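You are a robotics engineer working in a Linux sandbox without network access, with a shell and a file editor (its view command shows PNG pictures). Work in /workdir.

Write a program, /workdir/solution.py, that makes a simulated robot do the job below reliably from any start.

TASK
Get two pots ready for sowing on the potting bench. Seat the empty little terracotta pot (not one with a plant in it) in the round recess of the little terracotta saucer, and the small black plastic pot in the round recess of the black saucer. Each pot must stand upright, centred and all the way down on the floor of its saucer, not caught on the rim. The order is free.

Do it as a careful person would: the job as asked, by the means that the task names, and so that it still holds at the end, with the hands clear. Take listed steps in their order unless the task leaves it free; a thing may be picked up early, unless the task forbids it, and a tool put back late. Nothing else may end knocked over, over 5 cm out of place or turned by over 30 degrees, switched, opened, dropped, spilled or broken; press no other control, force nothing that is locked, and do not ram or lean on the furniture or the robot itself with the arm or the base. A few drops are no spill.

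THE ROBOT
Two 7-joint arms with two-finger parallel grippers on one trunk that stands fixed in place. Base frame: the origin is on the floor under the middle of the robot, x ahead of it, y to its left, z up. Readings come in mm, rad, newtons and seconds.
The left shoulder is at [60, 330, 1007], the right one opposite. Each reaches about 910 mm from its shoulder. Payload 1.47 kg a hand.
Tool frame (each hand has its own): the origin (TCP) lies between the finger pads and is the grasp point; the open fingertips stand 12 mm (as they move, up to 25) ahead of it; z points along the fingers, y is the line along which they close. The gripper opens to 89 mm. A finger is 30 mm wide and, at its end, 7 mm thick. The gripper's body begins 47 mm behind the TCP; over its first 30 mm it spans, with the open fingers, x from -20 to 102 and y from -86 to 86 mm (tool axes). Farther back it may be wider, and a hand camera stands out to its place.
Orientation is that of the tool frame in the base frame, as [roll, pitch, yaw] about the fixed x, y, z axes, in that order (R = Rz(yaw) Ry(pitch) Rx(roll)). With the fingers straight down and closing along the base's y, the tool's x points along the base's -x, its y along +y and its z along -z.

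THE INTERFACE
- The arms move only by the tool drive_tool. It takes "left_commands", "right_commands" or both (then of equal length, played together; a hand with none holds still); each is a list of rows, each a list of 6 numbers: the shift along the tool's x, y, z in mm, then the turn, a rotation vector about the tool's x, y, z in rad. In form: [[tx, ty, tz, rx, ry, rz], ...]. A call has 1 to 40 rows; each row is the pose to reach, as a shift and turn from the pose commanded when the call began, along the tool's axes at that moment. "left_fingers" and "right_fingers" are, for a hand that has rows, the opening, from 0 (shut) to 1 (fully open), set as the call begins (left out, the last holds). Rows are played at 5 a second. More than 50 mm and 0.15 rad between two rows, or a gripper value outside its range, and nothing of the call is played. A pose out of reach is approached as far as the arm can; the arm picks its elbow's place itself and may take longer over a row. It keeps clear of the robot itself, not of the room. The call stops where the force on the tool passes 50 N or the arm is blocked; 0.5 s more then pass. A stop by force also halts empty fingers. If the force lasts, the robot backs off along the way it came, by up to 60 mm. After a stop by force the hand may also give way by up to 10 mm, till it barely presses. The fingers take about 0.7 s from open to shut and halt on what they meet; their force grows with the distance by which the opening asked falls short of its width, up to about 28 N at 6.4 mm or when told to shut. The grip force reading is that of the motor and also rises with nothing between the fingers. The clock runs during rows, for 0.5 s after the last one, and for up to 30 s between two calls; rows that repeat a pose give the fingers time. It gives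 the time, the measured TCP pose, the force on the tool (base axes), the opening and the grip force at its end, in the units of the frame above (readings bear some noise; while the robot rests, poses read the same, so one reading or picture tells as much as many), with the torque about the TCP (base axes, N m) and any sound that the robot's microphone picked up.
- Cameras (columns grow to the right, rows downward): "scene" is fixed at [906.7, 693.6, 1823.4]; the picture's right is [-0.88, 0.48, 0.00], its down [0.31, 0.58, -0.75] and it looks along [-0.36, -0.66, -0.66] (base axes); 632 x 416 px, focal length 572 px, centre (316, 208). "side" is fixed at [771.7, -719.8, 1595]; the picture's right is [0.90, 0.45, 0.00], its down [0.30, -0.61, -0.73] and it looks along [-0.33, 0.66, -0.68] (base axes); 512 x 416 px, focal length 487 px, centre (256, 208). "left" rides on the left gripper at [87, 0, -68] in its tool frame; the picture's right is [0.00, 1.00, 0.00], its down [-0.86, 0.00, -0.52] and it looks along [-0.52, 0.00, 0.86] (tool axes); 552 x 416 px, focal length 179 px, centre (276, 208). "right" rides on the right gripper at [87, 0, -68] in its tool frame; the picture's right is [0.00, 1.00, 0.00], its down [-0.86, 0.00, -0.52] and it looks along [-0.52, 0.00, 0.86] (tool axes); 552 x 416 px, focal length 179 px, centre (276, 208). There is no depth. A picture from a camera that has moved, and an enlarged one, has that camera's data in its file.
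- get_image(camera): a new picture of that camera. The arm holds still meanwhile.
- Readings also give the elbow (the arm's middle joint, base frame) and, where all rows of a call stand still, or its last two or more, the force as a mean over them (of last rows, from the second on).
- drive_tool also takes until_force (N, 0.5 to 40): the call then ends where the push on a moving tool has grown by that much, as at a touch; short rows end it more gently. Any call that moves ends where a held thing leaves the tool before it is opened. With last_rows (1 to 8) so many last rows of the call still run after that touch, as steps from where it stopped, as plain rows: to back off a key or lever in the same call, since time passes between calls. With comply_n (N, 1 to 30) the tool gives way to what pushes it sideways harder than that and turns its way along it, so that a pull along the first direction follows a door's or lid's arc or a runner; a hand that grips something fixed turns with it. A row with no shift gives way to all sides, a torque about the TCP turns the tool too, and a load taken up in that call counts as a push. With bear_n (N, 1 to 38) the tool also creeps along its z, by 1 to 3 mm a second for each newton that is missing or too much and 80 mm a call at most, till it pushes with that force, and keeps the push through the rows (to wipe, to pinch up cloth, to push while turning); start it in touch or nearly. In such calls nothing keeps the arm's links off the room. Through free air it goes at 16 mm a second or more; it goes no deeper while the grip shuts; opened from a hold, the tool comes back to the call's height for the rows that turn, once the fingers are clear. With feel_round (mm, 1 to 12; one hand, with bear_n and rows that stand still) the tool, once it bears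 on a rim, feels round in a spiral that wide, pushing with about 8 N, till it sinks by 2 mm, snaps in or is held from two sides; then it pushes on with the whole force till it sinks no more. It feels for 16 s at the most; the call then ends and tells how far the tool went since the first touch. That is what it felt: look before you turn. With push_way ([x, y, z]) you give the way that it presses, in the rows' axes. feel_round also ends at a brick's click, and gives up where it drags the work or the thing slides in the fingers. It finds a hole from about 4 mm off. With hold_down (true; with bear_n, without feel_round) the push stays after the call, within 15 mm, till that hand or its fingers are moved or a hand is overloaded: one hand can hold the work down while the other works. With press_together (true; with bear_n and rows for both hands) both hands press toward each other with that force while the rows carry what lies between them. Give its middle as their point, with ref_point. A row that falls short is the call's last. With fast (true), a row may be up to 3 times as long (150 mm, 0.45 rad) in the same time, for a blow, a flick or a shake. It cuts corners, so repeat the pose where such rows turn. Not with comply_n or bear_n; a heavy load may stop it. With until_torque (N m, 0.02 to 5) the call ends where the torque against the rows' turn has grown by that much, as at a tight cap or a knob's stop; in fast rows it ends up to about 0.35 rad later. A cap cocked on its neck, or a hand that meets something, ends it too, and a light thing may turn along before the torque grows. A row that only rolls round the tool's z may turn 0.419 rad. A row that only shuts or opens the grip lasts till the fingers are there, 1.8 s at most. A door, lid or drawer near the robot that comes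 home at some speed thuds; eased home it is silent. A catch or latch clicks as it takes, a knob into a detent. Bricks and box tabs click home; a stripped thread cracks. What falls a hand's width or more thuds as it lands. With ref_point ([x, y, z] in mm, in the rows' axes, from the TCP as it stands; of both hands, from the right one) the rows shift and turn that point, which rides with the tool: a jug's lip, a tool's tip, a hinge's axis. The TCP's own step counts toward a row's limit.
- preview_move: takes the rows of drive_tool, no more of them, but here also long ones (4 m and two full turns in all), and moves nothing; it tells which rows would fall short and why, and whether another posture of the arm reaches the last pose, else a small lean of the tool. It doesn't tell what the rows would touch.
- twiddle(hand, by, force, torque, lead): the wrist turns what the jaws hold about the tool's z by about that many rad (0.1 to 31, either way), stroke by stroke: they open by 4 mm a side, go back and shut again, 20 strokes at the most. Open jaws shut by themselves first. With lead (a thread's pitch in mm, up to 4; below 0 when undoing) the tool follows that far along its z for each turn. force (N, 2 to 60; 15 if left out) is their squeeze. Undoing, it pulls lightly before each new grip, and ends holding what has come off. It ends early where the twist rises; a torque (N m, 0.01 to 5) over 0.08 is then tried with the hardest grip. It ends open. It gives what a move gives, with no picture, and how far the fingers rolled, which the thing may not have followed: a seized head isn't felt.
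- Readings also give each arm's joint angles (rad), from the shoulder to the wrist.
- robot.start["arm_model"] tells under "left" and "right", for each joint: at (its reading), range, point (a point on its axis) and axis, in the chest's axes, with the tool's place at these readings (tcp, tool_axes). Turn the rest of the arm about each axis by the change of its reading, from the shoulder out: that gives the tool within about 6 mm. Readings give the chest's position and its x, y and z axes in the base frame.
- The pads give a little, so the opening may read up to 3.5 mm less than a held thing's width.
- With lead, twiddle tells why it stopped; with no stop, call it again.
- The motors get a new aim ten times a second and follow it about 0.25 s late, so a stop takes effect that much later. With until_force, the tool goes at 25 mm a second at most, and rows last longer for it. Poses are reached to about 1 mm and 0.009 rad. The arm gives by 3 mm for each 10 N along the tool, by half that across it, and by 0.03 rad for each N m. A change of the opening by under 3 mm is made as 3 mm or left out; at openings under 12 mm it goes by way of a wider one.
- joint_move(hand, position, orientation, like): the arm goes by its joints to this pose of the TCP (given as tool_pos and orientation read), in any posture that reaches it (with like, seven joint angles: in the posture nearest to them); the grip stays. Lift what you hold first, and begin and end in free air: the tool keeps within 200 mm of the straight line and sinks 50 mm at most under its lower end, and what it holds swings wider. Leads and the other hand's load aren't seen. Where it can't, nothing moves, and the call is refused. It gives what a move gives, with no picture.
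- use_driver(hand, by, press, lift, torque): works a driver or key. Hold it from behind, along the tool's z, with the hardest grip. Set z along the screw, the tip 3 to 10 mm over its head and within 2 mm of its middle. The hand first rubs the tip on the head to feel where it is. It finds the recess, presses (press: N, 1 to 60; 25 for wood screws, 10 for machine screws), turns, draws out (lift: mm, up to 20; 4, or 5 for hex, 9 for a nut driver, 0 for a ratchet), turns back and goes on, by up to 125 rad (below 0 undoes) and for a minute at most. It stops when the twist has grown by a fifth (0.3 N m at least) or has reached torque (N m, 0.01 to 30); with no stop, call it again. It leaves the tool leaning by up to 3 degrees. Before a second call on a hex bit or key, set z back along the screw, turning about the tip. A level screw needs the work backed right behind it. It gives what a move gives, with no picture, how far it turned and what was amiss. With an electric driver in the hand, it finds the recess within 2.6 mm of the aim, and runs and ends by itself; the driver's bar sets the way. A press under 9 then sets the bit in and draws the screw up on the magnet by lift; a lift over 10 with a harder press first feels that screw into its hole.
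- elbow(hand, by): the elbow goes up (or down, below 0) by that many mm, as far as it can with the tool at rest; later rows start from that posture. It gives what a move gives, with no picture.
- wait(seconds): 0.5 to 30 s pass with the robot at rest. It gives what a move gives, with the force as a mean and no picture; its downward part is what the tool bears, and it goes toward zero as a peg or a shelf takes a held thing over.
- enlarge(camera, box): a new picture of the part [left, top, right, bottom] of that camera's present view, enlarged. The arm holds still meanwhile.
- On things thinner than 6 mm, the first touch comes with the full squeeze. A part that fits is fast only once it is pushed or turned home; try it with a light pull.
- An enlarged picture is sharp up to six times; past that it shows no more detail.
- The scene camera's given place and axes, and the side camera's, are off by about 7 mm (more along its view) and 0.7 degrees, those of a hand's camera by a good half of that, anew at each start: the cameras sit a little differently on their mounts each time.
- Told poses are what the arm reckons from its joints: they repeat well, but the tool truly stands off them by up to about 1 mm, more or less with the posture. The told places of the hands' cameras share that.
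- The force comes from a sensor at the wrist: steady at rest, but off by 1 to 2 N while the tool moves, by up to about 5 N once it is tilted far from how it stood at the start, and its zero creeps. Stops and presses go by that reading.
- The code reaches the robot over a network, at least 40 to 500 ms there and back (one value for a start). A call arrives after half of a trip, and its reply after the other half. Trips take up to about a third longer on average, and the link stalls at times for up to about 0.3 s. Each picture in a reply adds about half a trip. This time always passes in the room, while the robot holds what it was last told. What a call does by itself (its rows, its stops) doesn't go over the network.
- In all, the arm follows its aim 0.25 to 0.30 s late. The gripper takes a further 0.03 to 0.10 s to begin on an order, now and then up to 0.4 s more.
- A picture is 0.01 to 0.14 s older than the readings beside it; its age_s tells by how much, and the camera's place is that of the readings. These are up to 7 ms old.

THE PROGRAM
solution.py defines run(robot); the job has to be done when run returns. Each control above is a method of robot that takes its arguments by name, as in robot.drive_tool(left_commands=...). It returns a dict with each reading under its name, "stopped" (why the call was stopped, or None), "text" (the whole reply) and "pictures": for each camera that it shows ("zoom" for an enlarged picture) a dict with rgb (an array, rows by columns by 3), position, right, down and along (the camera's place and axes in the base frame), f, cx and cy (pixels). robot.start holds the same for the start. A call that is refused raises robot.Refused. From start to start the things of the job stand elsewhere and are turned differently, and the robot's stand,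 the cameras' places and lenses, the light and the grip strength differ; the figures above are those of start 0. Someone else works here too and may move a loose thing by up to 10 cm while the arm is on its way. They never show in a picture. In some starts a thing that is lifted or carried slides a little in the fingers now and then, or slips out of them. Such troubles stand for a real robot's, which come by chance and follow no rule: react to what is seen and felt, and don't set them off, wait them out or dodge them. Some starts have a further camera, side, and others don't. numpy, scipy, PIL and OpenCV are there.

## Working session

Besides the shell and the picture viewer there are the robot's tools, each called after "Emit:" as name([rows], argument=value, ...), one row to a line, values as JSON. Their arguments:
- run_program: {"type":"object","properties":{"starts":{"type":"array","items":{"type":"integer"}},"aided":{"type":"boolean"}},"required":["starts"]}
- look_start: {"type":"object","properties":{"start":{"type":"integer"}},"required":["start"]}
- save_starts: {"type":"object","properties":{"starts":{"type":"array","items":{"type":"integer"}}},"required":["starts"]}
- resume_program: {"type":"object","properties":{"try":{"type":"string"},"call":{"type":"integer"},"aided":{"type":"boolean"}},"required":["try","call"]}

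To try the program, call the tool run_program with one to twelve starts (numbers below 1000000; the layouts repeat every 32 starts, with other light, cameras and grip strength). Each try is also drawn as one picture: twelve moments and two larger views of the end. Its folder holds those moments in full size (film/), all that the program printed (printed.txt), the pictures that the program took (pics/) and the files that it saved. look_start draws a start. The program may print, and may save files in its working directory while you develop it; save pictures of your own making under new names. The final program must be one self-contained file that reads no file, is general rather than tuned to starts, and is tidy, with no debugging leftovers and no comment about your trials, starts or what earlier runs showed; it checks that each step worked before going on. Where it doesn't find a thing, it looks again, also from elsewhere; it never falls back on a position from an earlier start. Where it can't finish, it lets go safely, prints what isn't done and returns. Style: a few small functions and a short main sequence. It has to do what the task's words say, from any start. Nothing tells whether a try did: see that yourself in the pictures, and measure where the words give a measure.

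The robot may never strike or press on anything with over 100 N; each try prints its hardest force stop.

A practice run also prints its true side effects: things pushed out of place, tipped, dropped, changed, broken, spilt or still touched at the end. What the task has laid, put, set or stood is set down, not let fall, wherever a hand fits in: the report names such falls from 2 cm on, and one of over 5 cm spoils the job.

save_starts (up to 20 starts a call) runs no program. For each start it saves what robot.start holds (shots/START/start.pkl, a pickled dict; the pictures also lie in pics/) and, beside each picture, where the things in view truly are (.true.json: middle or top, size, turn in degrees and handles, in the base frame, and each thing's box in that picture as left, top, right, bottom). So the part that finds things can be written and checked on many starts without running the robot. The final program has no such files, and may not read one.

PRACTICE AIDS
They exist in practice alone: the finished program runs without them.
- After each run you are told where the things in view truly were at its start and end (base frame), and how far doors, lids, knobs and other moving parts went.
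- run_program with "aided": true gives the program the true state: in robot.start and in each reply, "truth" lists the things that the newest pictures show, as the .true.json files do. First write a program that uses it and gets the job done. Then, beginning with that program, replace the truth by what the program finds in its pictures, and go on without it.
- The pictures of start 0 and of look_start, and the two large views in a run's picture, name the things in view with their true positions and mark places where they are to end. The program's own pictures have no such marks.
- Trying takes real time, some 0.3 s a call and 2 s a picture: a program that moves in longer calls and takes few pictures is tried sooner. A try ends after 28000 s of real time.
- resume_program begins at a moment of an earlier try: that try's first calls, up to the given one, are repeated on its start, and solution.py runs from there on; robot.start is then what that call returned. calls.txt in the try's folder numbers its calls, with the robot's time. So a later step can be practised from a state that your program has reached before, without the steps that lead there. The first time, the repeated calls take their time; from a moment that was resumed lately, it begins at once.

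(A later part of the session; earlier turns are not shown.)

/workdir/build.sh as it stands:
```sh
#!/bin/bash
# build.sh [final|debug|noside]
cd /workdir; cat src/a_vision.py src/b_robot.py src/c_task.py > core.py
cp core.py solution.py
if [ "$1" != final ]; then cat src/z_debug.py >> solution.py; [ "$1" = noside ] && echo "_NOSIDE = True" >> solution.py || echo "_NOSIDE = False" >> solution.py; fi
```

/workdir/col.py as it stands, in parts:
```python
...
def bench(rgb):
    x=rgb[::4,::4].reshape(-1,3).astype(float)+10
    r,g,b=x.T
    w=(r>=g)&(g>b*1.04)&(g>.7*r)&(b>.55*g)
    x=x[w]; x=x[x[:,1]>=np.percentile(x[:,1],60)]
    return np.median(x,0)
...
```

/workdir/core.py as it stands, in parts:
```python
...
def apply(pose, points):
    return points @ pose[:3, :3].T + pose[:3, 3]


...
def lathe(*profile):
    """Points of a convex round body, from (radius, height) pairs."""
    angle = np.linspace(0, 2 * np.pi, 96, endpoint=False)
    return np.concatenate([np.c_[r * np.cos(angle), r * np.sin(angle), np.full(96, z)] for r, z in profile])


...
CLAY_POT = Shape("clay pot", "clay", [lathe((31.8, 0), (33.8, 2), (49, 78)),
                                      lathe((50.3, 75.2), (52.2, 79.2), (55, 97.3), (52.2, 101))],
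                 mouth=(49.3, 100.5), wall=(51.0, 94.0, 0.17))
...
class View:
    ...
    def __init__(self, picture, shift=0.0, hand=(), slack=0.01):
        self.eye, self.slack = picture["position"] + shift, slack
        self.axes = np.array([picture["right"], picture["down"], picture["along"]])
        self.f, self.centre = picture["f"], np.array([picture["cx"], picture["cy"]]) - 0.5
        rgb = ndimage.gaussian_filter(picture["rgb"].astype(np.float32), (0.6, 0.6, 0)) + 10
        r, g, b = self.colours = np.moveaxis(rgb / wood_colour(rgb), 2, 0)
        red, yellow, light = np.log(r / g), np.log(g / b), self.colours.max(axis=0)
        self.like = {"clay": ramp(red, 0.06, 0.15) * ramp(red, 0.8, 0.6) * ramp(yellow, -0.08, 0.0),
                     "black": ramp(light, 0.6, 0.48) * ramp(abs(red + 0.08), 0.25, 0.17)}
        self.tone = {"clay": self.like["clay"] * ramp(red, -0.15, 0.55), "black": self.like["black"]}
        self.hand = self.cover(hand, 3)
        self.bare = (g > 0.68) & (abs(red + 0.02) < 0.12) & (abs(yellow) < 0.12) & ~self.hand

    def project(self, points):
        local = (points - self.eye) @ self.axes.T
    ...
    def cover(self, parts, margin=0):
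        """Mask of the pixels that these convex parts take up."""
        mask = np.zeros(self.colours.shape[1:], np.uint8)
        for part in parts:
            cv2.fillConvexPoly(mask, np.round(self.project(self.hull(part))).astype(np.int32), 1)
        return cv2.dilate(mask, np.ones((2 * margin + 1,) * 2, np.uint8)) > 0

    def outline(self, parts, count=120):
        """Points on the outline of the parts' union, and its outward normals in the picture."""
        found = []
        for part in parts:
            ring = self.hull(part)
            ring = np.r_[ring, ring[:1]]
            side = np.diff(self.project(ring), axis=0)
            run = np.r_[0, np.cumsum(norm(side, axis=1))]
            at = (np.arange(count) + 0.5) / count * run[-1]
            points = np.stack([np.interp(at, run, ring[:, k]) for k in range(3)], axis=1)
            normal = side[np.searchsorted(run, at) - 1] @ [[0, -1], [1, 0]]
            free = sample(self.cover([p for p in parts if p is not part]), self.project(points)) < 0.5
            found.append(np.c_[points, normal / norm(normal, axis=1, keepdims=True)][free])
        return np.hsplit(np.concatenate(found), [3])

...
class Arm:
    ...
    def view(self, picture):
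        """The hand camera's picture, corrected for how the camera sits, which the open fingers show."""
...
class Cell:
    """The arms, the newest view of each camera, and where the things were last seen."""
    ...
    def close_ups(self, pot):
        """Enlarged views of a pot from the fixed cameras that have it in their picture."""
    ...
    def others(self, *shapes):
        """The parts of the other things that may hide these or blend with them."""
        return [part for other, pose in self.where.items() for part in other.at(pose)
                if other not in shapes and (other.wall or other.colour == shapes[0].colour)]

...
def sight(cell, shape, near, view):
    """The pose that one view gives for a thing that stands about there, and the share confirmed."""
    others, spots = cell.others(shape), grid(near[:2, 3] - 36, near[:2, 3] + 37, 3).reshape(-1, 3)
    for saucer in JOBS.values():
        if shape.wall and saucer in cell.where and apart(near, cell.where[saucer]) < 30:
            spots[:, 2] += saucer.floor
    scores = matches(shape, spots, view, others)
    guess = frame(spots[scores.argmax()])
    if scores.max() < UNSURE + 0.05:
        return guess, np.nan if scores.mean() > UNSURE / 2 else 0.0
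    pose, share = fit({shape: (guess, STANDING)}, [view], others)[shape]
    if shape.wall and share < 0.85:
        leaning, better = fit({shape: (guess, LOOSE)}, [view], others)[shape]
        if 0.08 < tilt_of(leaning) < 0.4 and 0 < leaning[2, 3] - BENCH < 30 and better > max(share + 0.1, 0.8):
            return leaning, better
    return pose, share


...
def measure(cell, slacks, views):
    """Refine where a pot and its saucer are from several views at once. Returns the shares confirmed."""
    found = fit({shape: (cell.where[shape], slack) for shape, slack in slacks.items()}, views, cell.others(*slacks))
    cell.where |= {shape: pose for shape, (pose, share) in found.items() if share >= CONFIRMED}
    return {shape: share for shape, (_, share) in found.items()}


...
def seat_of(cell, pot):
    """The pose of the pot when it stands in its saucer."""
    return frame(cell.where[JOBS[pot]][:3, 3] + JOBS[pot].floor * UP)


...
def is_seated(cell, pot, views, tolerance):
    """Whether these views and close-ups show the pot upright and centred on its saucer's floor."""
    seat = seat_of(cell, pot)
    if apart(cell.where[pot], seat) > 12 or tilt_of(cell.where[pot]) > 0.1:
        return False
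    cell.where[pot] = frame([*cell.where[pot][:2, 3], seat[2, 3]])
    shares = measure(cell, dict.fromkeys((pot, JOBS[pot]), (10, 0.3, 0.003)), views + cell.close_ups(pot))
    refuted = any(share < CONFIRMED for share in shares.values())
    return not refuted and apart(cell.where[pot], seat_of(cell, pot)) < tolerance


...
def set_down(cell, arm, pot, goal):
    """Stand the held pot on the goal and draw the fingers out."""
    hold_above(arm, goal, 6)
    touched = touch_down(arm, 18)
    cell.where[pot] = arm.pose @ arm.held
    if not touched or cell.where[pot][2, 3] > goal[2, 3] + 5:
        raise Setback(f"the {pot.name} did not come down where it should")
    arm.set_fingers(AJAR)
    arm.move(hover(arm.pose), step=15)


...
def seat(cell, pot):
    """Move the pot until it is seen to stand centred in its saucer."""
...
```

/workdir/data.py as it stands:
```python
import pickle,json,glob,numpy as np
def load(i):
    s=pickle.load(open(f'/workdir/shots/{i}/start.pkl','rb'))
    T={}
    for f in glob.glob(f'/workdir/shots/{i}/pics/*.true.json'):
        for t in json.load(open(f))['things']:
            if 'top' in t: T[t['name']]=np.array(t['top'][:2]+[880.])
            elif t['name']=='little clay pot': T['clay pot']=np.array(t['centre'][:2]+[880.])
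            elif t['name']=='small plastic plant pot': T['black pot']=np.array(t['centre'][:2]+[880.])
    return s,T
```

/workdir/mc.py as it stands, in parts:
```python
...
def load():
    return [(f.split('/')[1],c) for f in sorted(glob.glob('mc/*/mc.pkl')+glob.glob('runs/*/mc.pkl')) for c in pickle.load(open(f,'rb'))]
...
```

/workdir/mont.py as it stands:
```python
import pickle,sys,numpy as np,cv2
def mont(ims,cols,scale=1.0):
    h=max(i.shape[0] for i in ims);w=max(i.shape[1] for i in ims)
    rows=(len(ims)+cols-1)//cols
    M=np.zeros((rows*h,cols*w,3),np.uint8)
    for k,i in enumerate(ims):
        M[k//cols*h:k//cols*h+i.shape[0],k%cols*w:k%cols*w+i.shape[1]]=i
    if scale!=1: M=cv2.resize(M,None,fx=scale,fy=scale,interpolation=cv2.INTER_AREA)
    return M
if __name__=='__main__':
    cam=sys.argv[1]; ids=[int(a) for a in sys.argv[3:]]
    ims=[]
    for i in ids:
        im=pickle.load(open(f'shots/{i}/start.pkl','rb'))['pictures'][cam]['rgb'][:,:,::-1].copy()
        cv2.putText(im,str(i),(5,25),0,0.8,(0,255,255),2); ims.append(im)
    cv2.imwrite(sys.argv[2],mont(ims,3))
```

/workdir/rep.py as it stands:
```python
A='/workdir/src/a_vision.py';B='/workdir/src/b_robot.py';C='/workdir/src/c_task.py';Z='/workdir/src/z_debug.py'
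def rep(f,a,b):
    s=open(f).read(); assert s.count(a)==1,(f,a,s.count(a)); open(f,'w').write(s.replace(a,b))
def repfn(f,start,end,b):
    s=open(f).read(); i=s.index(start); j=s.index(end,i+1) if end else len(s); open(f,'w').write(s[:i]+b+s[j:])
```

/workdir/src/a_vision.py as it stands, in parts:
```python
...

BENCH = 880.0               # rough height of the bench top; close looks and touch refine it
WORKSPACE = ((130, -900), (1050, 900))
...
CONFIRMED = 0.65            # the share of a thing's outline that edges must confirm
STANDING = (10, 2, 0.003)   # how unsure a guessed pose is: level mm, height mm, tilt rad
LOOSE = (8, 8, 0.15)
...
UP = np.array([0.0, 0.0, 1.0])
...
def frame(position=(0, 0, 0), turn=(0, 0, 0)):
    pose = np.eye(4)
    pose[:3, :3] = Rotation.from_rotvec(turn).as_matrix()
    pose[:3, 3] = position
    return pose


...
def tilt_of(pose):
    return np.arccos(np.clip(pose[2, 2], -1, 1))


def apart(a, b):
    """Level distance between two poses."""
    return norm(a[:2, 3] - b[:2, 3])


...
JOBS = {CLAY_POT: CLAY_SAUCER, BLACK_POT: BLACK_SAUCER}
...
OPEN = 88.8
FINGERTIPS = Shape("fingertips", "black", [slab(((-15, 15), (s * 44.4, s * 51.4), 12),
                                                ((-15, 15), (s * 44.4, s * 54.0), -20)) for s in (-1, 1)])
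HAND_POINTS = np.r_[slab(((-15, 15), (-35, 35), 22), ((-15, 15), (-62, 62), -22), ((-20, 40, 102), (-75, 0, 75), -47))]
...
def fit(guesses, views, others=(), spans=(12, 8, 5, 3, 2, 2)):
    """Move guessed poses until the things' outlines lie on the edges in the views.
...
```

```bash
cd /workdir && python - <<'E'
from rep import *
rep(A,"STANDING = (10, 2, 0.003)   # how unsure","STANDING = (10, 0.4, 0.003)  # how unsure")
rep(A,"BENCH = 880.0               # rough height of the bench top; close looks and touch refine it","BENCH = 880.0               # height of the bench top")
rep(A,'''(s * 44.4, s * 51.4), 12),''','''(s * 44.4, s * 51.4), 10.5),''')
rep(A,'''(s * 44.4, s * 54.0), -20))''','''(s * 44.4, s * 54.0), -21.5))''')
rep(A,'''def apart(a, b):''','''def standing(pose, height=0.0):
    """Upright at the pose's place, this high above the bench."""
    return frame([*pose[:2, 3], BENCH + height])


def apart(a, b):''')
rep(C,'''    found = fit({shape: (cell.where[shape], slack) for shape, slack in slacks.items()}, views, cell.others(*slacks))
''','''    cell.where |= {shape: standing(cell.where[shape]) for shape in slacks if not shape.wall}
    found = fit({shape: (cell.where[shape], slack) for shape, slack in slacks.items()}, views, cell.others(*slacks))
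''')
rep(C,"    return frame(cell.where[JOBS[pot]][:3, 3] + JOBS[pot].floor * UP)","    return standing(cell.where[JOBS[pot]], JOBS[pot].floor)")
rep(C,'''    seat = seat_of(cell, pot)
    if apart(cell.where[pot], seat) > 12 or tilt_of(cell.where[pot]) > 0.1:
        return False
    cell.where[pot] = frame([*cell.where[pot][:2, 3], seat[2, 3]])
    shares = measure(cell, dict.fromkeys((pot, JOBS[pot]), (10, 0.3, 0.003)), views + cell.close_ups(pot))
''','''    if apart(cell.where[pot], seat_of(cell, pot)) > 12 or tilt_of(cell.where[pot]) > 0.1:
        return False
    cell.where[pot] = standing(cell.where[pot], JOBS[pot].floor)
    shares = measure(cell, {pot: STANDING, JOBS[pot]: STANDING}, views + cell.close_ups(pot))
''')
rep(C,"goal[2, 3] + 5:","goal[2, 3] + 7:")
E
./build.sh debug; python - <<'E'
import json,glob
for s in (0,1,5):
    seen={}
    for f in glob.glob(f'/workdir/shots/{s}/**/*.true.json',recursive=True):
        d=json.load(open(f))
        for t in (d if isinstance(d,list) else d.get('things',d)):
            seen[t['name']+str(t.get('centre',t.get('top')))]={k:v for k,v in t.items() if k!='box'}
    print(s)
    for v in seen.values(): print('  ',v)
E
cat t_plan.py
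```

```text
0
   {'name': 'little clay pot', 'centre': [528.0, 93.0, 930.0], 'size': [110.0, 110.0, 101.0], 'yaw': -63.0, 'tilt': 0, 'foot_top_z': [880.0, 981.0]}
   {'name': 'clay saucer', 'top': [551.0, -387.0, 886.0], 'size': [71.0, 71.0], 'yaw': 177.0}
   {'name': 'small plastic plant pot', 'centre': [747.0, -242.0, 928.0], 'size': [104.0, 104.0, 96.0], 'yaw': -85.0, 'tilt': 0, 'foot_top_z': [880.0, 976.0]}
   {'name': 'black saucer', 'top': [652.0, -84.0, 884.0], 'size': [75.0, 75.0], 'yaw': 152.0}
   {'name': 'black saucer', 'centre': [652.0, -84.0, 890.0], 'size': [114.0, 114.0, 20.0], 'yaw': 152.0, 'tilt': 0, 'foot_top_z': [880.0, 900.0]}
   {'name': 'white measuring bowl', 'centre': [600.0, 340.0, 906.0], 'size': [116.0, 113.0, 51.0], 'yaw': 0.0, 'tilt': 0, 'foot_top_z': [880.0, 931.0]}
   {'name': 'little clay saucer', 'centre': [551.0, -387.0, 890.0], 'size': [116.0, 114.0, 20.0], 'yaw': 177.0, 'tilt': 0, 'foot_top_z': [880.0, 900.0]}
1
   {'name': 'little clay pot', 'centre': [327.0, 443.0, 930.0], 'size': [110.0, 110.0, 101.0], 'yaw': -4.0, 'tilt': 0, 'foot_top_z': [880.0, 981.0]}
   {'name': 'clay saucer', 'top': [716.0, 273.0, 886.0], 'size': [71.0, 71.0], 'yaw': 33.0}
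   {'name': 'small plastic plant pot', 'centre': [669.0, 536.0, 928.0], 'size': [104.0, 104.0, 96.0], 'yaw': 24.0, 'tilt': 0, 'foot_top_z': [880.0, 976.0]}
   {'name': 'black saucer', 'top': [419.0, 306.0, 884.0], 'size': [75.0, 75.0], 'yaw': -42.0}
   {'name': 'black saucer', 'centre': [419.0, 306.0, 890.0], 'size': [114.0, 114.0, 20.0], 'yaw': -42.0, 'tilt': 0, 'foot_top_z': [880.0, 900.0]}
   {'name': 'yellow bowl of vinegar', 'centre': [381.0, 706.0, 910.0], 'size': [136.0, 133.0, 61.0], 'yaw': 45.0, 'tilt': 0, 'foot_top_z': [880.0, 941.0]}
   {'name': 'funnel', 'centre': [579.0, 677.0, 942.0], 'size': [135.0, 115.0, 125.0], 'yaw': -45.0, 'tilt': 0, 'foot_top_z': [880.0, 1005.0]}
   {'name': 'plant food pump', 'centre': [418.0, 842.0, 1114.0], 'moves': 'slides', 'axis': [0.0, 0.0, -1.0], 'now': -0.0, 'shut_open': [0.0, 13.0]}
   {'name': 'white measuring bowl', 'centre': [149.0, 700.0, 906.0], 'size': [116.0, 113.0, 51.0], 'yaw': 45.0, 'tilt': 0, 'foot_top_z': [880.0, 931.0]}
   {'name': 'liquid plant food', 'centre': [430.0, 854.0, 985.0], 'size': [82.0, 82.0, 210.0], 'yaw': 45.0, 'tilt': 0, 'foot_top_z': [880.0, 1090.0]}
5
   {'name': 'little clay pot', 'centre': [522.0, 177.0, 930.0], 'size': [110.0, 110.0, 101.0], 'yaw': -116.0, 'tilt': 0, 'foot_top_z': [880.0, 981.0]}
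   {'name': 'clay saucer', 'top': [576.0, -350.0, 886.0], 'size': [71.0, 71.0], 'yaw': 67.0}
   {'name': 'small plastic plant pot', 'centre': [764.0, -106.0, 928.0], 'size': [104.0, 104.0, 96.0], 'yaw': 31.0, 'tilt': 0, 'foot_top_z': [880.0, 976.0]}
   {'name': 'black saucer', 'top': [526.0, -149.0, 884.0], 'size': [75.0, 75.0], 'yaw': -10.0}
   {'name': 'black saucer', 'centre': [526.0, -149.0, 890.0], 'size': [114.0, 114.0, 20.0], 'yaw': -10.0, 'tilt': 0, 'foot_top_z': [880.0, 900.0]}
   {'name': 'little clay saucer', 'centre': [576.0, -350.0, 890.0], 'size': [116.0, 114.0, 20.0], 'yaw': 67.0, 'tilt': 0, 'foot_top_z': [880.0, 900.0]}
   {'name': 'white measuring bowl', 'centre': [600.0, 340.0, 906.0], 'size': [116.0, 113.0, 51.0], 'yaw': 0.0, 'tilt': 0, 'foot_top_z': [880.0, 931.0]}
from core import *
import core,time,sys
from data import load
from multiprocessing import Pool
np.set_printoptions(precision=1,suppress=True,linewidth=200)
class R: pass
def job(a):
    i,side=a
    t0=time.time();s,T=load(i); r=R(); r.start=s
    if not side: s['pictures'].pop('side')
    c=Cell(r); m=survey(c,THINGS)
    o=f"{i} {'S' if side else '-'} miss{[x.name for x in m]} err{[int(norm(c.where[x][:2,3]-T[x.name][:2])) for x in c.where]} {time.time()-t0:.1f}s"
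    if 0:
        o+=f" first {next_pot(c,list(JOBS)).name[:5]}"
        for p in JOBS:
            pl=make_plan(c,p); o+=f" | {pl.arm.side} {pl.direct} {pl.cost:.1f} p{np.degrees(np.arcsin(pl.grip[1,2])):.0f}"
    W=dict(c.where)
    for sh in THINGS:
        for near in likely_spots(c,sh):
            sg={cam:sight(c,sh,near,v) for cam,v in c.views.items()}
            good=norm(near[:2,3]-T[sh.name][:2])<40; ok=bool(locate(c,sh,near)); c.where=dict(W); best=np.nanmax([0]+[q for p,q in sg.values()])
            if (good and (best<.85 or not ok)) or (not good and ok): o+=f"\n     {'true' if good else 'FALSE'} {sh.name} {near[:2,3]} {[round(float(q),2) for p,q in sg.values()]} {ok}"
    return o
if __name__=='__main__':
    with Pool(2) as p:
        for o in p.imap(job,[(i,s) for i in range(22) for s in (1,0)]): print(o)
```

```bash
cd /workdir && time python t_plan.py; python mont.py scene v/a.png 0 1 2 5 13 19
```

```text
0 S miss[] err[1, 8, 3, 3] 1.4s
0 - miss[] err[1, 8, 3, 3] 1.1s
1 S miss[] err[0, 1, 12, 0] 1.5s
     FALSE clay pot [730. 252.] [0.82, 0.49, nan, nan] True
1 - miss[] err[0, 1, 12, 0] 1.1s
     FALSE clay pot [718. 234.] [0.82, nan, 0.0] True
2 S miss[] err[2, 5, 9, 6] 1.2s
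     FALSE black saucer [688. -18.] [0.8, nan, nan, nan] True
2 - miss[] err[2, 5, 9, 6] 0.9s
     FALSE black saucer [718. -24.] [0.77, nan, nan] True
3 S miss[] err[0, 3, 1, 1] 1.2s
     FALSE clay pot [ 676. -348.] [0.0, 0.76, nan, nan] True
3 - miss[] err[0, 3, 1, 1] 0.9s
4 S miss[] err[2, 4, 2, 6] 1.5s
4 - miss[] err[2, 4, 2, 6] 1.1s
5 S miss[] err[3, 6, 4, 2] 1.5s
5 - miss[] err[3, 6, 4, 2] 1.0s
     FALSE clay pot [ 976. -390.] [nan, nan, 0.7] True
     FALSE clay pot [ 928. -408.] [nan, nan, 0.68] True
6 S miss[] err[0, 3, 8, 10] 1.2s
     FALSE clay pot [ 712. -378.] [0.71, 0.49, nan, 0.0] True
     FALSE black pot [ 718. -246.] [0.66, 0.64, nan, 0.0] True
6 - miss[] err[0, 3, 8, 10] 0.9s
     FALSE clay pot [ 700. -378.] [0.71, nan, 0.0] True
7 S miss[] err[5, 2, 9, 12] 1.1s
7 - miss[] err[14, 2, 9, 12] 0.7s
     FALSE clay pot [ 766. -366.] [0.94, nan, 0.0] True
8 S miss[] err[4, 16, 3, 6] 1.2s
8 - miss[] err[4, 16, 3, 6] 0.9s
9 S miss[] err[0, 2, 8, 1] 1.5s
9 - miss[] err[0, 2, 8, 1] 1.0s
10 S miss[] err[3, 1, 2, 3] 1.3s
10 - miss[] err[3, 1, 2, 3] 1.0s
11 S miss[] err[1, 3, 3, 2] 1.2s
11 - miss[] err[1, 3, 3, 2] 0.9s
12 S miss[] err[1, 5, 0, 1] 1.2s
     FALSE black saucer [280. 264.] [0.8, nan, nan, nan] True
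12 - miss[] err[1, 5, 0, 1] 0.9s
     FALSE black saucer [280. 264.] [0.8, nan, nan] True
13 S miss[] err[2, 3, 3, 1] 1.3s
13 - miss[] err[2, 3, 3, 1] 1.0s
14 S miss[] err[1, 1, 3, 0] 1.4s
14 - miss[] err[1, 1, 3, 0] 1.0s
15 S miss[] err[4, 1, 2, 0] 1.7s
     true clay pot [598. 162.] [0.69, 0.85, 0.81, 0.84] True
15 - miss[] err[4, 1, 2, 0] 1.2s
     true clay pot [598. 150.] [0.7, 0.81, 0.84] True
16 S miss[] err[1, 3, 4, 1] 1.6s
16 - miss[] err[1, 3, 4, 1] 1.1s
17 S miss[] err[1, 5, 1, 3] 1.2s
17 - miss[] err[1, 5, 1, 3] 0.8s
18 S miss[] err[3, 2, 2, 1] 1.4s
18 - miss[] err[3, 2, 2, 1] 1.1s
     true clay pot [580. -78.] [0.83, 0.83, 0.84] True
19 S miss[] err[2, 3, 1, 1] 1.4s
     FALSE clay saucer [1018. -282.] [nan, 0.68, nan, nan] True
19 - miss[] err[2, 3, 1, 1] 0.9s
20 S miss[] err[1, 8, 8, 4] 1.2s
20 - miss[] err[1, 8, 8, 4] 0.8s
21 S miss[] err[1, 4, 1, 0] 1.2s
     FALSE black pot [640. -18.] [0.81, 0.58, 0.0, nan] True
21 - miss[] err[1, 4, 1, 0] 1.0s
     FALSE black pot [634.   6.] [0.81, 0.0, nan] True
real	1m7.046s
user	2m9.887s
sys	0m2.627s
```

View /workdir/v/a.png

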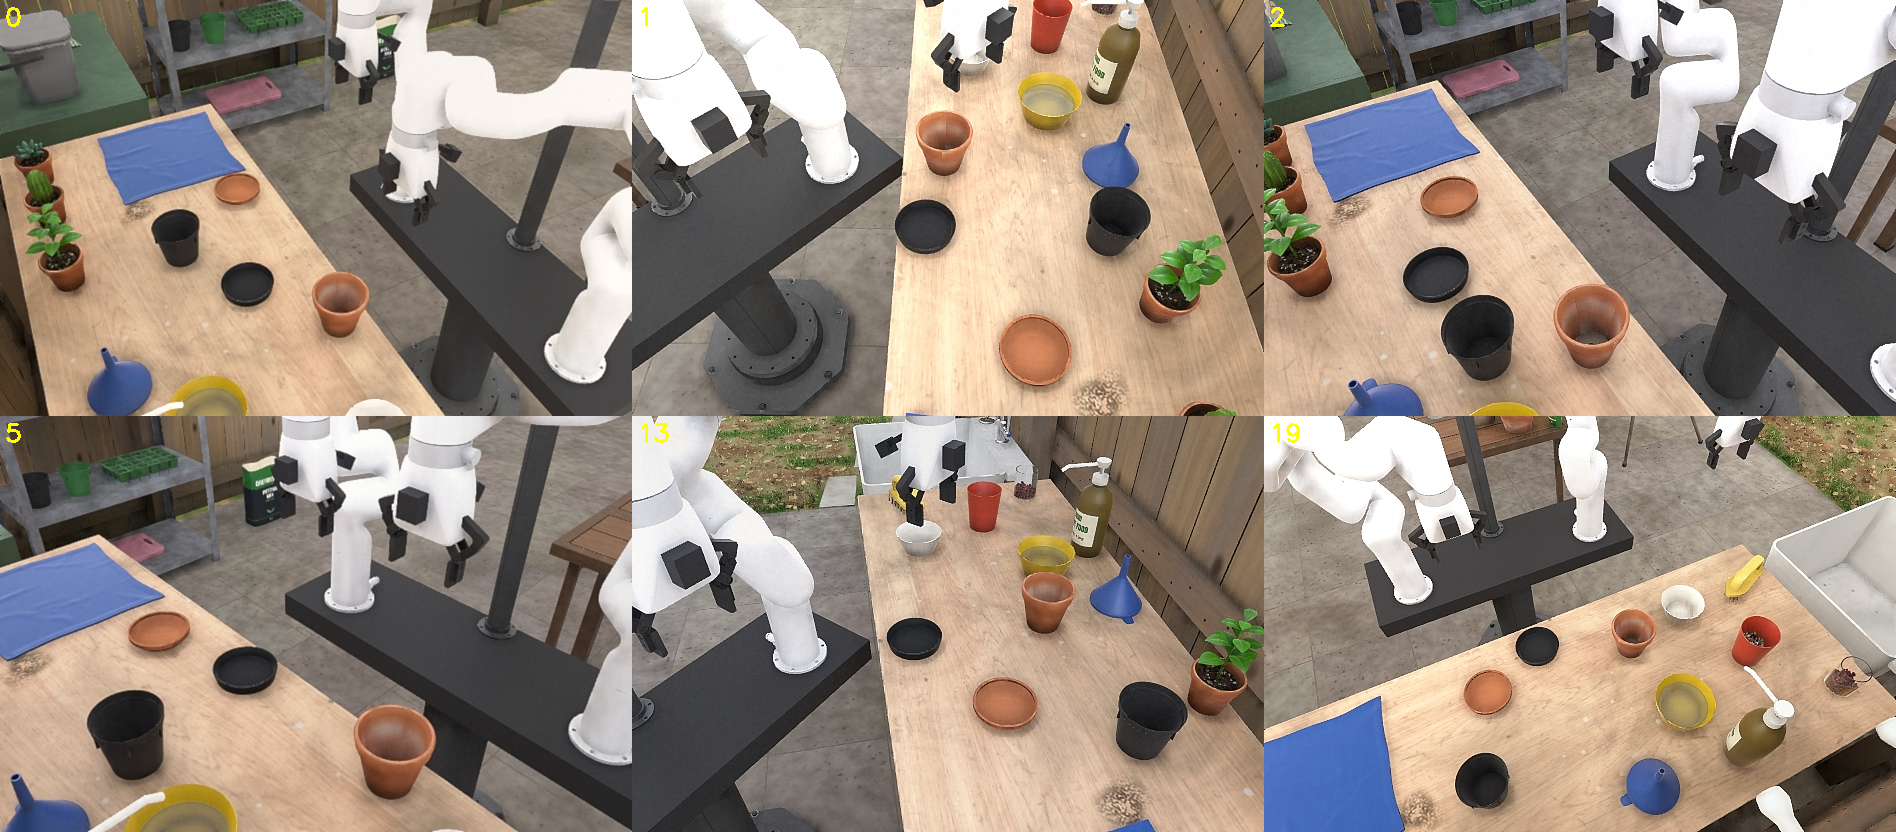

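```bash
cd /workdir && python - <<'E'
from rep import *
rep(A,'''        self.bare = (g > 0.68) & (abs(red + 0.02) < 0.12) & (abs(yellow) < 0.12) & ~self.hand
''','''        self.bare = (g > 0.68) & (abs(red + 0.02) < 0.12) & (abs(yellow) < 0.12) & ~self.hand
        self.leafy = (red < -0.22) & (yellow > 0.08)
''')
rep(A,'''    def outline(self, parts, count=120):''','''    def shows_plant(self, pot, pose):
        mouth = self.cover([apply(pose, lathe(pot.mouth))])
        return (self.leafy & mouth).sum() > 0.06 * mouth.sum()

    def outline(self, parts, count=120):''')
rep(C,'''    pose, share = fit({shape: (guess, STANDING)}, [view], others)[shape]
''','''    if shape.wall and view.shows_plant(shape, guess):
        return guess, np.nan
    pose, share = fit({shape: (guess, STANDING)}, [view], others)[shape]
''')
E
./build.sh debug; cat > t_leaf.py <<'E'
from core import *
from data import load
class R: pass
for i in range(22):
    s,T=load(i); r=R(); r.start=s; c=Cell(r)
    def fr(v,p,xy):
        m=v.cover([apply(frame([*xy,BENCH]),lathe(p.mouth))]); return round(float((v.leafy&m).sum()/max(m.sum(),1)),2)
    print(i,[[fr(v,p,T[p.name][:2]) for v in c.views.values()] for p in JOBS],'planted',[[fr(v,CLAY_POT,xy) for v in c.views.values()] for xy in ((980,-160),(976,-390))] if i not in(1,13) else '')
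E
python t_leaf.py; python t_plan.py | grep -v "miss\[\]"
```

```text
0 [[0.0, 0.0, 0.0, 0.0], [0.0, 0.0, 0.0, 0.0]] planted [[0.0, 0.0, 0.0, 0.0], [0.57, 0.0, 0.0, 0.0]]
1 [[0.0, 0.0, 0.0, 0.0], [0.0, 0.0, 0.0, 0.0]] planted 
2 [[0.0, 0.0, 0.0, 0.0], [0.0, 0.0, 0.0, 0.0]] planted [[0.0, 0.0, 0.0, 0.0], [0.53, 0.0, 0.0, 0.0]]
3 [[0.0, 0.0, 0.0, 0.0], [0.0, 0.0, 0.0, 0.0]] planted [[0.0, 0.13, 0.0, 0.0], [0.34, 0.0, 0.0, 0.0]]
4 [[0.0, 0.0, 0.0, 0.0], [0.0, 0.0, 0.0, 0.0]] planted [[0.0, 0.0, 0.0, 0.0], [0.0, 0.02, 0.0, 0.0]]
5 [[0.0, 0.0, 0.0, 0.0], [0.0, 0.0, 0.0, 0.0]] planted [[0.0, 0.0, 0.0, 0.0], [0.0, 0.27, 0.0, 0.0]]
6 [[0.0, 0.0, 0.0, 0.0], [0.0, 0.0, 0.0, 0.0]] planted [[0.0, 0.0, 0.0, 0.0], [0.0, 0.0, 0.0, 0.14]]
7 [[0.0, 0.0, 0.0, 0.0], [0.0, 0.0, 0.0, 0.0]] planted [[0.0, 0.0, 0.0, 0.0], [0.0, 0.0, 0.0, 0.0]]
8 [[0.0, 0.0, 0.0, 0.0], [0.0, 0.0, 0.0, 0.0]] planted [[0.0, 0.45, 0.0, 0.0], [0.3, 0.0, 0.0, 0.0]]
9 [[0.0, 0.0, 0.0, 0.0], [0.0, 0.0, 0.0, 0.0]] planted [[0.11, 0.15, 0.0, 0.0], [0.37, 0.52, 0.0, 0.0]]
10 [[0.0, 0.0, 0.0, 0.0], [0.0, 0.0, 0.0, 0.0]] planted [[0.0, 0.0, 0.0, 0.0], [0.36, 0.0, 0.0, 0.02]]
11 [[0.0, 0.0, 0.0, 0.0], [0.0, 0.0, 0.0, 0.0]] planted [[0.02, 0.48, 0.0, 0.0], [0.0, 0.0, 0.0, 0.0]]
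12 [[0.0, 0.0, 0.0, 0.0], [0.0, 0.0, 0.0, 0.0]] planted [[0.0, 0.0, 0.0, 0.0], [0.0, 0.65, 0.0, 0.0]]
13 [[0.0, 0.0, 0.0, 0.0], [0.0, 0.0, 0.0, 0.0]] planted 
14 [[0.0, 0.0, 0.0, 0.0], [0.0, 0.0, 0.0, 0.0]] planted [[0.0, 0.0, 0.0, 0.0], [0.08, 0.03, 0.0, 0.24]]
15 [[0.0, 0.0, 0.0, 0.0], [0.0, 0.0, 0.0, 0.0]] planted [[0.0, 0.0, 0.0, 0.0], [0.0, 0.42, 0.0, 0.0]]
16 [[0.0, 0.0, 0.0, 0.0], [0.0, 0.0, 0.0, 0.0]] planted [[0.0, 0.0, 0.0, 0.0], [0.0, 0.08, 0.0, 0.0]]
17 [[0.0, 0.0, 0.0, 0.0], [0.0, 0.0, 0.0, 0.0]] planted [[0.0, 0.0, 0.0, 0.0], [0.0, 0.0, 0.29, 0.17]]
18 [[0.0, 0.0, 0.0, 0.0], [0.0, 0.0, 0.0, 0.0]] planted [[0.0, 0.0, 0.0, 0.0], [0.09, 0.0, 0.0, 0.0]]
19 [[0.0, 0.0, 0.0, 0.0], [0.0, 0.0, 0.0, 0.0]] planted [[0.0, 0.0, 0.0, 0.0], [0.0, 0.36, 0.0, 0.0]]
20 [[0.0, 0.0, 0.0, 0.0], [0.0, 0.0, 0.0, 0.0]] planted [[0.0, 0.0, 0.0, 0.0], [0.0, 0.06, 0.0, 0.0]]
21 [[0.0, 0.0, 0.0, 0.0], [0.0, 0.0, 0.0, 0.0]] planted [[0.11, 0.0, 0.1, 0.0], [0.29, 0.0, 0.0, 0.0]]
     FALSE clay pot [730. 252.] [0.82, 0.49, nan, nan] True
     FALSE clay pot [718. 234.] [0.82, nan, 0.0] True
     FALSE black saucer [688. -18.] [0.8, nan, nan, nan] True
     FALSE black saucer [718. -24.] [0.77, nan, nan] True
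     FALSE clay pot [ 676. -348.] [0.0, 0.76, nan, nan] True
     FALSE clay pot [ 976. -390.] [nan, nan, 0.7] True
     FALSE clay pot [ 928. -408.] [nan, nan, 0.68] True
     FALSE clay pot [ 712. -378.] [0.71, 0.49, nan, 0.0] True
     FALSE black pot [ 718. -246.] [0.66, 0.64, nan, 0.0] True
     FALSE clay pot [ 700. -378.] [0.71, nan, 0.0] True
     FALSE clay pot [ 766. -366.] [0.94, nan, 0.0] True
     FALSE black saucer [280. 264.] [0.8, nan, nan, nan] True
     FALSE black saucer [280. 264.] [0.8, nan, nan] True
     true clay pot [598. 162.] [0.69, 0.85, 0.81, 0.84] True
     true clay pot [598. 150.] [0.7, 0.81, 0.84] True
     true clay pot [580. -78.] [0.83, 0.83, 0.84] True
     FALSE clay saucer [1018. -282.] [nan, 0.68, nan, nan] True
     FALSE black pot [640. -18.] [0.81, 0.58, 0.0, nan] True
     FALSE black pot [634.   6.] [0.81, 0.0, nan] True
```

Emit:
run_program(starts=[3,13,19,1,5,6,9,10,11,12,14,15], aided=true)

```text
start 3: the program ran to its end; ended at 84 s after 68 calls; force stops 0; side effects: none; picture: runs/009_start3/film.png
truly, at the start (base frame, mm): little clay pot middle [546.0, 69.0, 930.0], turned 114.0 degrees; clay saucer top [672.0, -314.0, 886.0], turned -26.0 degrees; small plastic plant pot middle [763.0, -45.0, 928.0], turned -72.0 degrees; black saucer top [574.0, -122.0, 884.0], turned 55.0 degrees; scrubbing brush middle [599.0, 553.0, 922.0], turned -70.0 degrees; black saucer middle [574.0, -122.0, 890.0], turned 55.0 degrees; white measuring bowl middle [600.0, 340.0, 906.0], turned 0.0 degrees; little clay saucer middle [672.0, -314.0, 890.0], turned -26.0 degrees
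truly, at the end (base frame, mm): little clay pot middle [672.0, -316.0, 936.0], turned 69.0 degrees; clay saucer top [672.0, -314.0, 886.0], turned -26.0 degrees; small plastic plant pot middle [575.0, -123.0, 932.0], turned -35.0 degrees; black saucer top [574.0, -122.0, 884.0], turned 55.0 degrees; scrubbing brush middle [599.0, 553.0, 922.0], turned -70.0 degrees
truly, parts that move: left potting bench drawer slides from 0 (shut) to 385 (open) mm: 0 at the start, 0 to 0 on the way, 0 at the end; right potting bench drawer slides from 0 (shut) to 385 (open) mm: 0 at the start, 0 to 0 on the way, 0 at the end; plant food pump slides from 0 (shut) to 13 (open) mm: -0 at the start, -0 to -0 on the way, -0 at the end
.99
[29] is_seated clay pot True off [ 0.3 -0.5  0. ]
[29] make_plan black pot right direct True cost 3.6 posture [612.1  -0.9] pitch -14
[33] locate black pot near [764 -44] -> [761.6 -42.1 880.1] tilt 0.0 ERR [-1.4  3.   0.1] truetilt 0 [0.98, 0.95, 0.81]
[33] locate clay pot near [ 670 -313] -> [ 670.7 -309.5  885.9] tilt 0.0 ERR [-1.3  6.5  0.4] truetilt 0 [nan, 0.95, nan]
[33] locate clay saucer near [ 670 -312] -> None [nan, nan, nan]
[33] locate clay saucer near [ 664 -288] -> None [nan, nan, nan]
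[33] locate clay saucer near [772 408] -> None [nan, 0.48, nan]
[33] locate clay saucer near [784 462] -> None [nan, 0.55, nan]
[33] locate black saucer near [ 572 -122] -> [ 574.2 -118.4  879.9] tilt 0.0 ERR [ 0.2  3.6 -0.1] truetilt 0 [1.0, 1.0, nan]
[33] is_seated black pot False off [187.4  76.3  -3.9]
[36] measure black pot [762.4 -43.1 879.7] tilt 0.4 ERR [-0.6  2.2 -0.3] truetilt 0 0.83
   #38 51.3 right n4 [714.4, -30.8, 968.9] F[0.0, 0.3, 0.0] op9.2  
[42] measure black pot [771.5 -40.1 920.5] tilt 7.2 ERR [ 0.1  1.6 -1.9] truetilt 7 0.93
[42] inspect True rim in tool [ 7.2 47.3 -2.4]
[46] measure black pot [ 572.7 -118.1  918.5] tilt 0.7 ERR [-1.7  1.9  0.5] truetilt 1 0.97 | black saucer [ 573.  -121.1  879.8] tilt 0.0 ERR [-1.   0.9 -0.2] truetilt 0 1.00
[46] inspect True rim in tool [ 8.2 47.1 -4.5]
[50] measure black pot [ 572.9 -120.9  893.3] tilt 0.1 ERR [-1.2  2.   0.3] truetilt 0 1.00 | black saucer [ 573.  -121.1  879.8] tilt 0.0 ERR [-1.   0.9 -0.2] truetilt 0 1.00
[50] inspect True rim in tool [ 7.7 47.3 -4.1]
   #52 66.3 right n15 [530.1, -140.4, 973.0] F[0.1, 0.1, 0.1] op9.2 stopped in row 7 (right hand): the force on the tool changed by as much as was asked; the commanded pose now l 
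[57] measure black pot [ 573.1 -121.2  884.1] tilt 0.1 ERR [-1.9  1.7  0.1] truetilt 0 0.98 | black saucer [ 572.  -121.1  879.8] tilt 0.0 ERR [-2.   0.9 -0.2] truetilt 0 0.96
[57] is_seated black pot True off [ 1.1 -0.1  0.1]
[66] measure clay pot [ 673.1 -314.2  886.1] tilt 0.2 ERR [1.1 1.6 0.6] truetilt 0 1.00 | clay saucer [ 672.9 -314.1  879.7] tilt 0.0 ERR [ 0.9 -0.1 -0.3] truetilt 0 1.00
[66] is_seated clay pot True off [ 0.2 -0.1  0.1]
[68] measure black pot [ 574.8 -120.7  883.9] tilt 0.0 ERR [-0.3  2.3 -0.1] truetilt 0 0.98 | black saucer [ 573.7 -120.6  879.7] tilt 0.0 ERR [-0.3  1.4 -0.3] truetilt 0 0.97
[68] is_seated black pot True off [ 1.1 -0.1 -0.1]
The clay pot is seated in the clay saucer.
The black pot is seated in the black saucer.

start 13: the program ran to its end; ended at 121 s after 86 calls; force stops 0; side effects: none; picture: runs/009_start13/film.png
truly, at the start (base frame, mm): little clay pot middle [548.0, 605.0, 930.0], turned -159.0 degrees; clay saucer top [593.0, 353.0, 886.0], turned -13.0 degrees; small plastic plant pot middle [819.0, 416.0, 928.0], turned 64.0 degrees; black saucer top [354.0, 403.0, 884.0], turned -123.0 degrees; black saucer middle [354.0, 403.0, 890.0], turned -123.0 degrees; little clay saucer middle [593.0, 353.0, 890.0], turned -13.0 degrees; white measuring bowl middle [148.0, 700.0, 906.0], turned 45.0 degrees
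truly, at the end (base frame, mm): little clay pot middle [593.0, 353.0, 936.0], turned -159.0 degrees; clay saucer top [593.0, 353.0, 886.0], turned -13.0 degrees; small plastic plant pot middle [354.0, 403.0, 932.0], turned -49.0 degrees; black saucer middle [354.0, 403.0, 890.0], turned -123.0 degrees; white measuring bowl middle [148.0, 700.0, 906.0], turned 45.0 degrees; yellow bowl of vinegar middle [462.0, 787.0, 910.0], turned 45.0 degrees
truly, parts that move: plant food pump slides from 0 (shut) to 13 (open) mm: -0 at the start, -0 to -0 on the way, -0 at the end; left potting bench drawer slides from 0 (shut) to 385 (open) mm: 0 at the start, 0 to 0 on the way, 0 at the end; right potting bench drawer slides from 0 (shut) to 385 (open) mm: 0 at the start, 0 to 0 on the way, 0 at the end
e commanded pose now li 
[47] measure clay pot [593.2 354.1 885.8] tilt 0.2 ERR [0.2 1.  0.3] truetilt 0 1.00 | clay saucer [593.  353.9 880.2] tilt 0.0 ERR [0.  0.9 0.2] truetilt 0 1.00
[47] is_seated clay pot True off [ 0.1  0.2 -0.2]
[47] make_plan black pot left direct True cost 5.2 posture [619.8  -0.9] pitch -14
[51] locate black pot near [822 417] -> [819.5 416.9 880. ] tilt 0.0 ERR [0.5 0.8 0. ] truetilt 0 [0.91, 0.97, 0.88]
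[51] locate clay pot near [593 354] -> [591.9 353.8 886.1] tilt 0.0 ERR [-1.1  0.8  0.6] truetilt 0 [0.9, 0.93, 0.12]
[51] locate clay saucer near [593 353] -> [591.6 352.7 880. ] tilt 0.0 ERR [-1.4 -0.3  0. ] truetilt 0 [0.93, 0.96, nan]
[51] locate black saucer near [353 404] -> [353.4 402.6 880. ] tilt 0.0 ERR [-0.6 -0.4 -0. ] truetilt 0 [1.0, 1.0, nan]
[51] is_seated black pot False off [466.2  14.2  -4. ]
[54] measure black pot [819.5 416.9 880.4] tilt 0.2 ERR [0.5 0.8 0.4] truetilt 0 0.86
   #56 84.5 left n4 [777.6, 443.5, 969.0] F[0.0, -0.2, 0.4] op8.6  
[60] measure black pot [826.  416.8 918.8] tilt 3.9 ERR [ 1.7  0.1 -0.4] truetilt 5 0.96
[60] inspect True rim in tool [ 6.2 49.4 -1.7]
[64] measure black pot [353.7 402.1 916.4] tilt 1.2 ERR [ 0.7 -0.9 -0.6] truetilt 1 0.96 | black saucer [354.2 401.7 880.1] tilt 0.0 ERR [ 0.2 -1.3  0.1] truetilt 0 1.00
[64] inspect True rim in tool [ 7.3 47.3 -1.2]
[68] measure black pot [353.5 400.6 892.7] tilt 0.7 ERR [-0.  -2.1 -0.3] truetilt 0 0.96 | black saucer [354.4 401.5 880. ] tilt 0.0 ERR [ 0.4 -1.5  0. ] truetilt 0 1.00
[68] inspect True rim in tool [ 7.3 47.6 -1.3]
   #70 102.5 left n15 [393.5, 429.3, 974.0] F[0.0, -0.2, 0.4] op8.6 stopped in row 9 (left hand): the force on the tool changed by as much as was asked; the commanded pose now li 
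[75] measure black pot [355.1 402.1 884. ] tilt 0.1 ERR [ 1.1 -0.9  0. ] truetilt 0 0.96 | black saucer [354.3 401.6 880.1] tilt 0.0 ERR [ 0.3 -1.4  0.1] truetilt 0 1.00
[75] is_seated black pot True off [0.7 0.5 0. ]
[84] measure clay pot [592.5 354.4 885.7] tilt 0.1 ERR [-0.4  1.4  0.2] truetilt 0 1.00 | clay saucer [592.5 354.2 880.1] tilt 0.0 ERR [-0.5  1.2  0.1] truetilt 0 1.00
[84] is_seated clay pot True off [-0.   0.2 -0.3]
[86] measure black pot [353.3 403.6 883.9] tilt 0.1 ERR [-0.6  0.6 -0.1] truetilt 0 0.98 | black saucer [352.8 402.9 880. ] tilt 0.0 ERR [-1.2 -0.1  0. ] truetilt 0 1.00
[86] is_seated black pot True off [ 0.5  0.7 -0.1]
The clay pot is seated in the clay saucer.
The black pot is seated in the black saucer.

start 19: the program ran to its end; ended at 107 s after 68 calls; force stops 0; side effects: none; picture: runs/009_start19/film.png
truly, at the start (base frame, mm): little clay pot middle [640.0, 159.0, 930.0], turned -29.0 degrees; clay saucer top [606.0, -220.0, 886.0], turned -41.0 degrees; small plastic plant pot middle [821.0, -288.0, 928.0], turned -14.0 degrees; black saucer top [537.0, -62.0, 884.0], turned -93.0 degrees; black saucer middle [537.0, -62.0, 890.0], turned -93.0 degrees; scrubbing brush middle [599.0, 553.0, 922.0], turned -70.0 degrees; little clay saucer middle [606.0, -220.0, 890.0], turned -41.0 degrees; white measuring bowl middle [600.0, 340.0, 906.0], turned 0.0 degrees
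truly, at the end (base frame, mm): little clay pot middle [606.0, -220.0, 936.0], turned -10.0 degrees; clay saucer top [606.0, -220.0, 886.0], turned -41.0 degrees; small plastic plant pot middle [537.0, -61.0, 932.0], turned 6.0 degrees; black saucer top [537.0, -62.0, 884.0], turned -93.0 degrees; scrubbing brush middle [599.0, 553.0, 922.0], turned -70.0 degrees
truly, parts that move: right potting bench drawer slides from 0 (shut) to 385 (open) mm: 0 at the start, 0 to 0 on the way, 0 at the end; plant food pump slides from 0 (shut) to 13 (open) mm: -0 at the start, -0 to -0 on the way, -0 at the end
.7  0. ] truetilt 0 1.00
[29] is_seated black pot True off [0.3 0.8 0.1]
[29] make_plan clay pot right direct True cost 2.9 posture [603.9  -0.9] pitch -14
[33] locate clay pot near [640 158] -> [641.2 158.4 880. ] tilt 0.0 ERR [ 1.2 -0.6  0.5] truetilt 0 [0.92, 0.88, 1.0]
[33] locate black pot near [538 -61] -> None [0.9, nan, 0.08]
[33] locate black pot near [550 -60] -> None [0.9, nan, 0.08]
[33] locate black pot near [ 892 -858] -> None [nan, 0.25, nan]
[33] locate black pot near [304  36] -> None [0.19, 0.0, 0.07]
[33] locate clay saucer near [ 607 -220] -> [ 608.1 -221.   880. ] tilt 0.0 ERR [ 2.1 -1.   0. ] truetilt 0 [1.0, 1.0, nan]
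[33] locate black saucer near [538 -62] -> [537.7 -62.2 880. ] tilt 0.0 ERR [ 0.7 -0.2 -0. ] truetilt 0 [1.0, nan, 0.96]
[33] is_seated clay pot False off [ 33.  379.4  -6. ]
[36] measure clay pot [641.  158.7 880.1] tilt 0.2 ERR [ 1.  -0.5  0.6] truetilt 0 1.00
   #38 65.1 right n4 [590.1, 158.6, 973.8] F[0.8, -1.5, -0.5] op12.4  
[42] measure clay pot [642.6 162.1 917.4] tilt 2.5 ERR [ 1.4 -1.  -0.1] truetilt 2 1.00
[42] inspect True rim in tool [ 3.7 49.4  0.3]
[46] measure clay pot [ 608.2 -222.   916.6] tilt 0.3 ERR [ 0.4 -0.8  0.1] truetilt 0 1.00 | clay saucer [ 606.6 -220.9  880. ] tilt 0.0 ERR [ 0.6 -0.9 -0. ] truetilt 0 1.00
[46] inspect True rim in tool [ 3.9 49.3  0. ]
[50] measure clay pot [ 606.9 -220.9  895.3] tilt 0.1 ERR [-0.2 -0.9 -0.2] truetilt 0 1.00 | clay saucer [ 606.4 -220.7  880. ] tilt 0.0 ERR [ 0.4 -0.7 -0. ] truetilt 0 1.00
[50] inspect True rim in tool [ 3.6 49.   0. ]
   #52 84.3 right n15 [560.3, -236.1, 980.3] F[1.0, -1.4, -2.2] op12.4 stopped in row 8 (right hand): the force on the tool changed by as much as was asked; the commanded pose now l 
[57] measure clay pot [ 606.7 -220.7  886. ] tilt 0.1 ERR [ 0.6 -0.6  0.5] truetilt 0 1.00 | clay saucer [ 606.8 -220.5  880. ] tilt 0.0 ERR [ 0.8 -0.5  0. ] truetilt 0 1.00
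[57] is_seated clay pot True off [-0.1 -0.2 -0. ]
[66] measure clay pot [ 606.7 -223.2  885.8] tilt 0.1 ERR [ 0.7 -3.1  0.3] truetilt 0 1.00 | clay saucer [ 606.9 -223.   879.9] tilt 0.0 ERR [ 0.9 -3.  -0.1] truetilt 0 1.00
[66] is_seated clay pot True off [-0.3 -0.2 -0.2]
[68] measure black pot [537.9 -65.8 883.8] tilt 0.0 ERR [ 0.9 -4.7 -0.2] truetilt 0 0.94 | black saucer [537.8 -66.5 879.9] tilt 0.0 ERR [ 0.8 -4.5 -0.1] truetilt 0 0.97
[68] is_seated black pot True off [ 0.1  0.7 -0.2]
The clay pot is seated in the clay saucer.
The black pot is seated in the black saucer.

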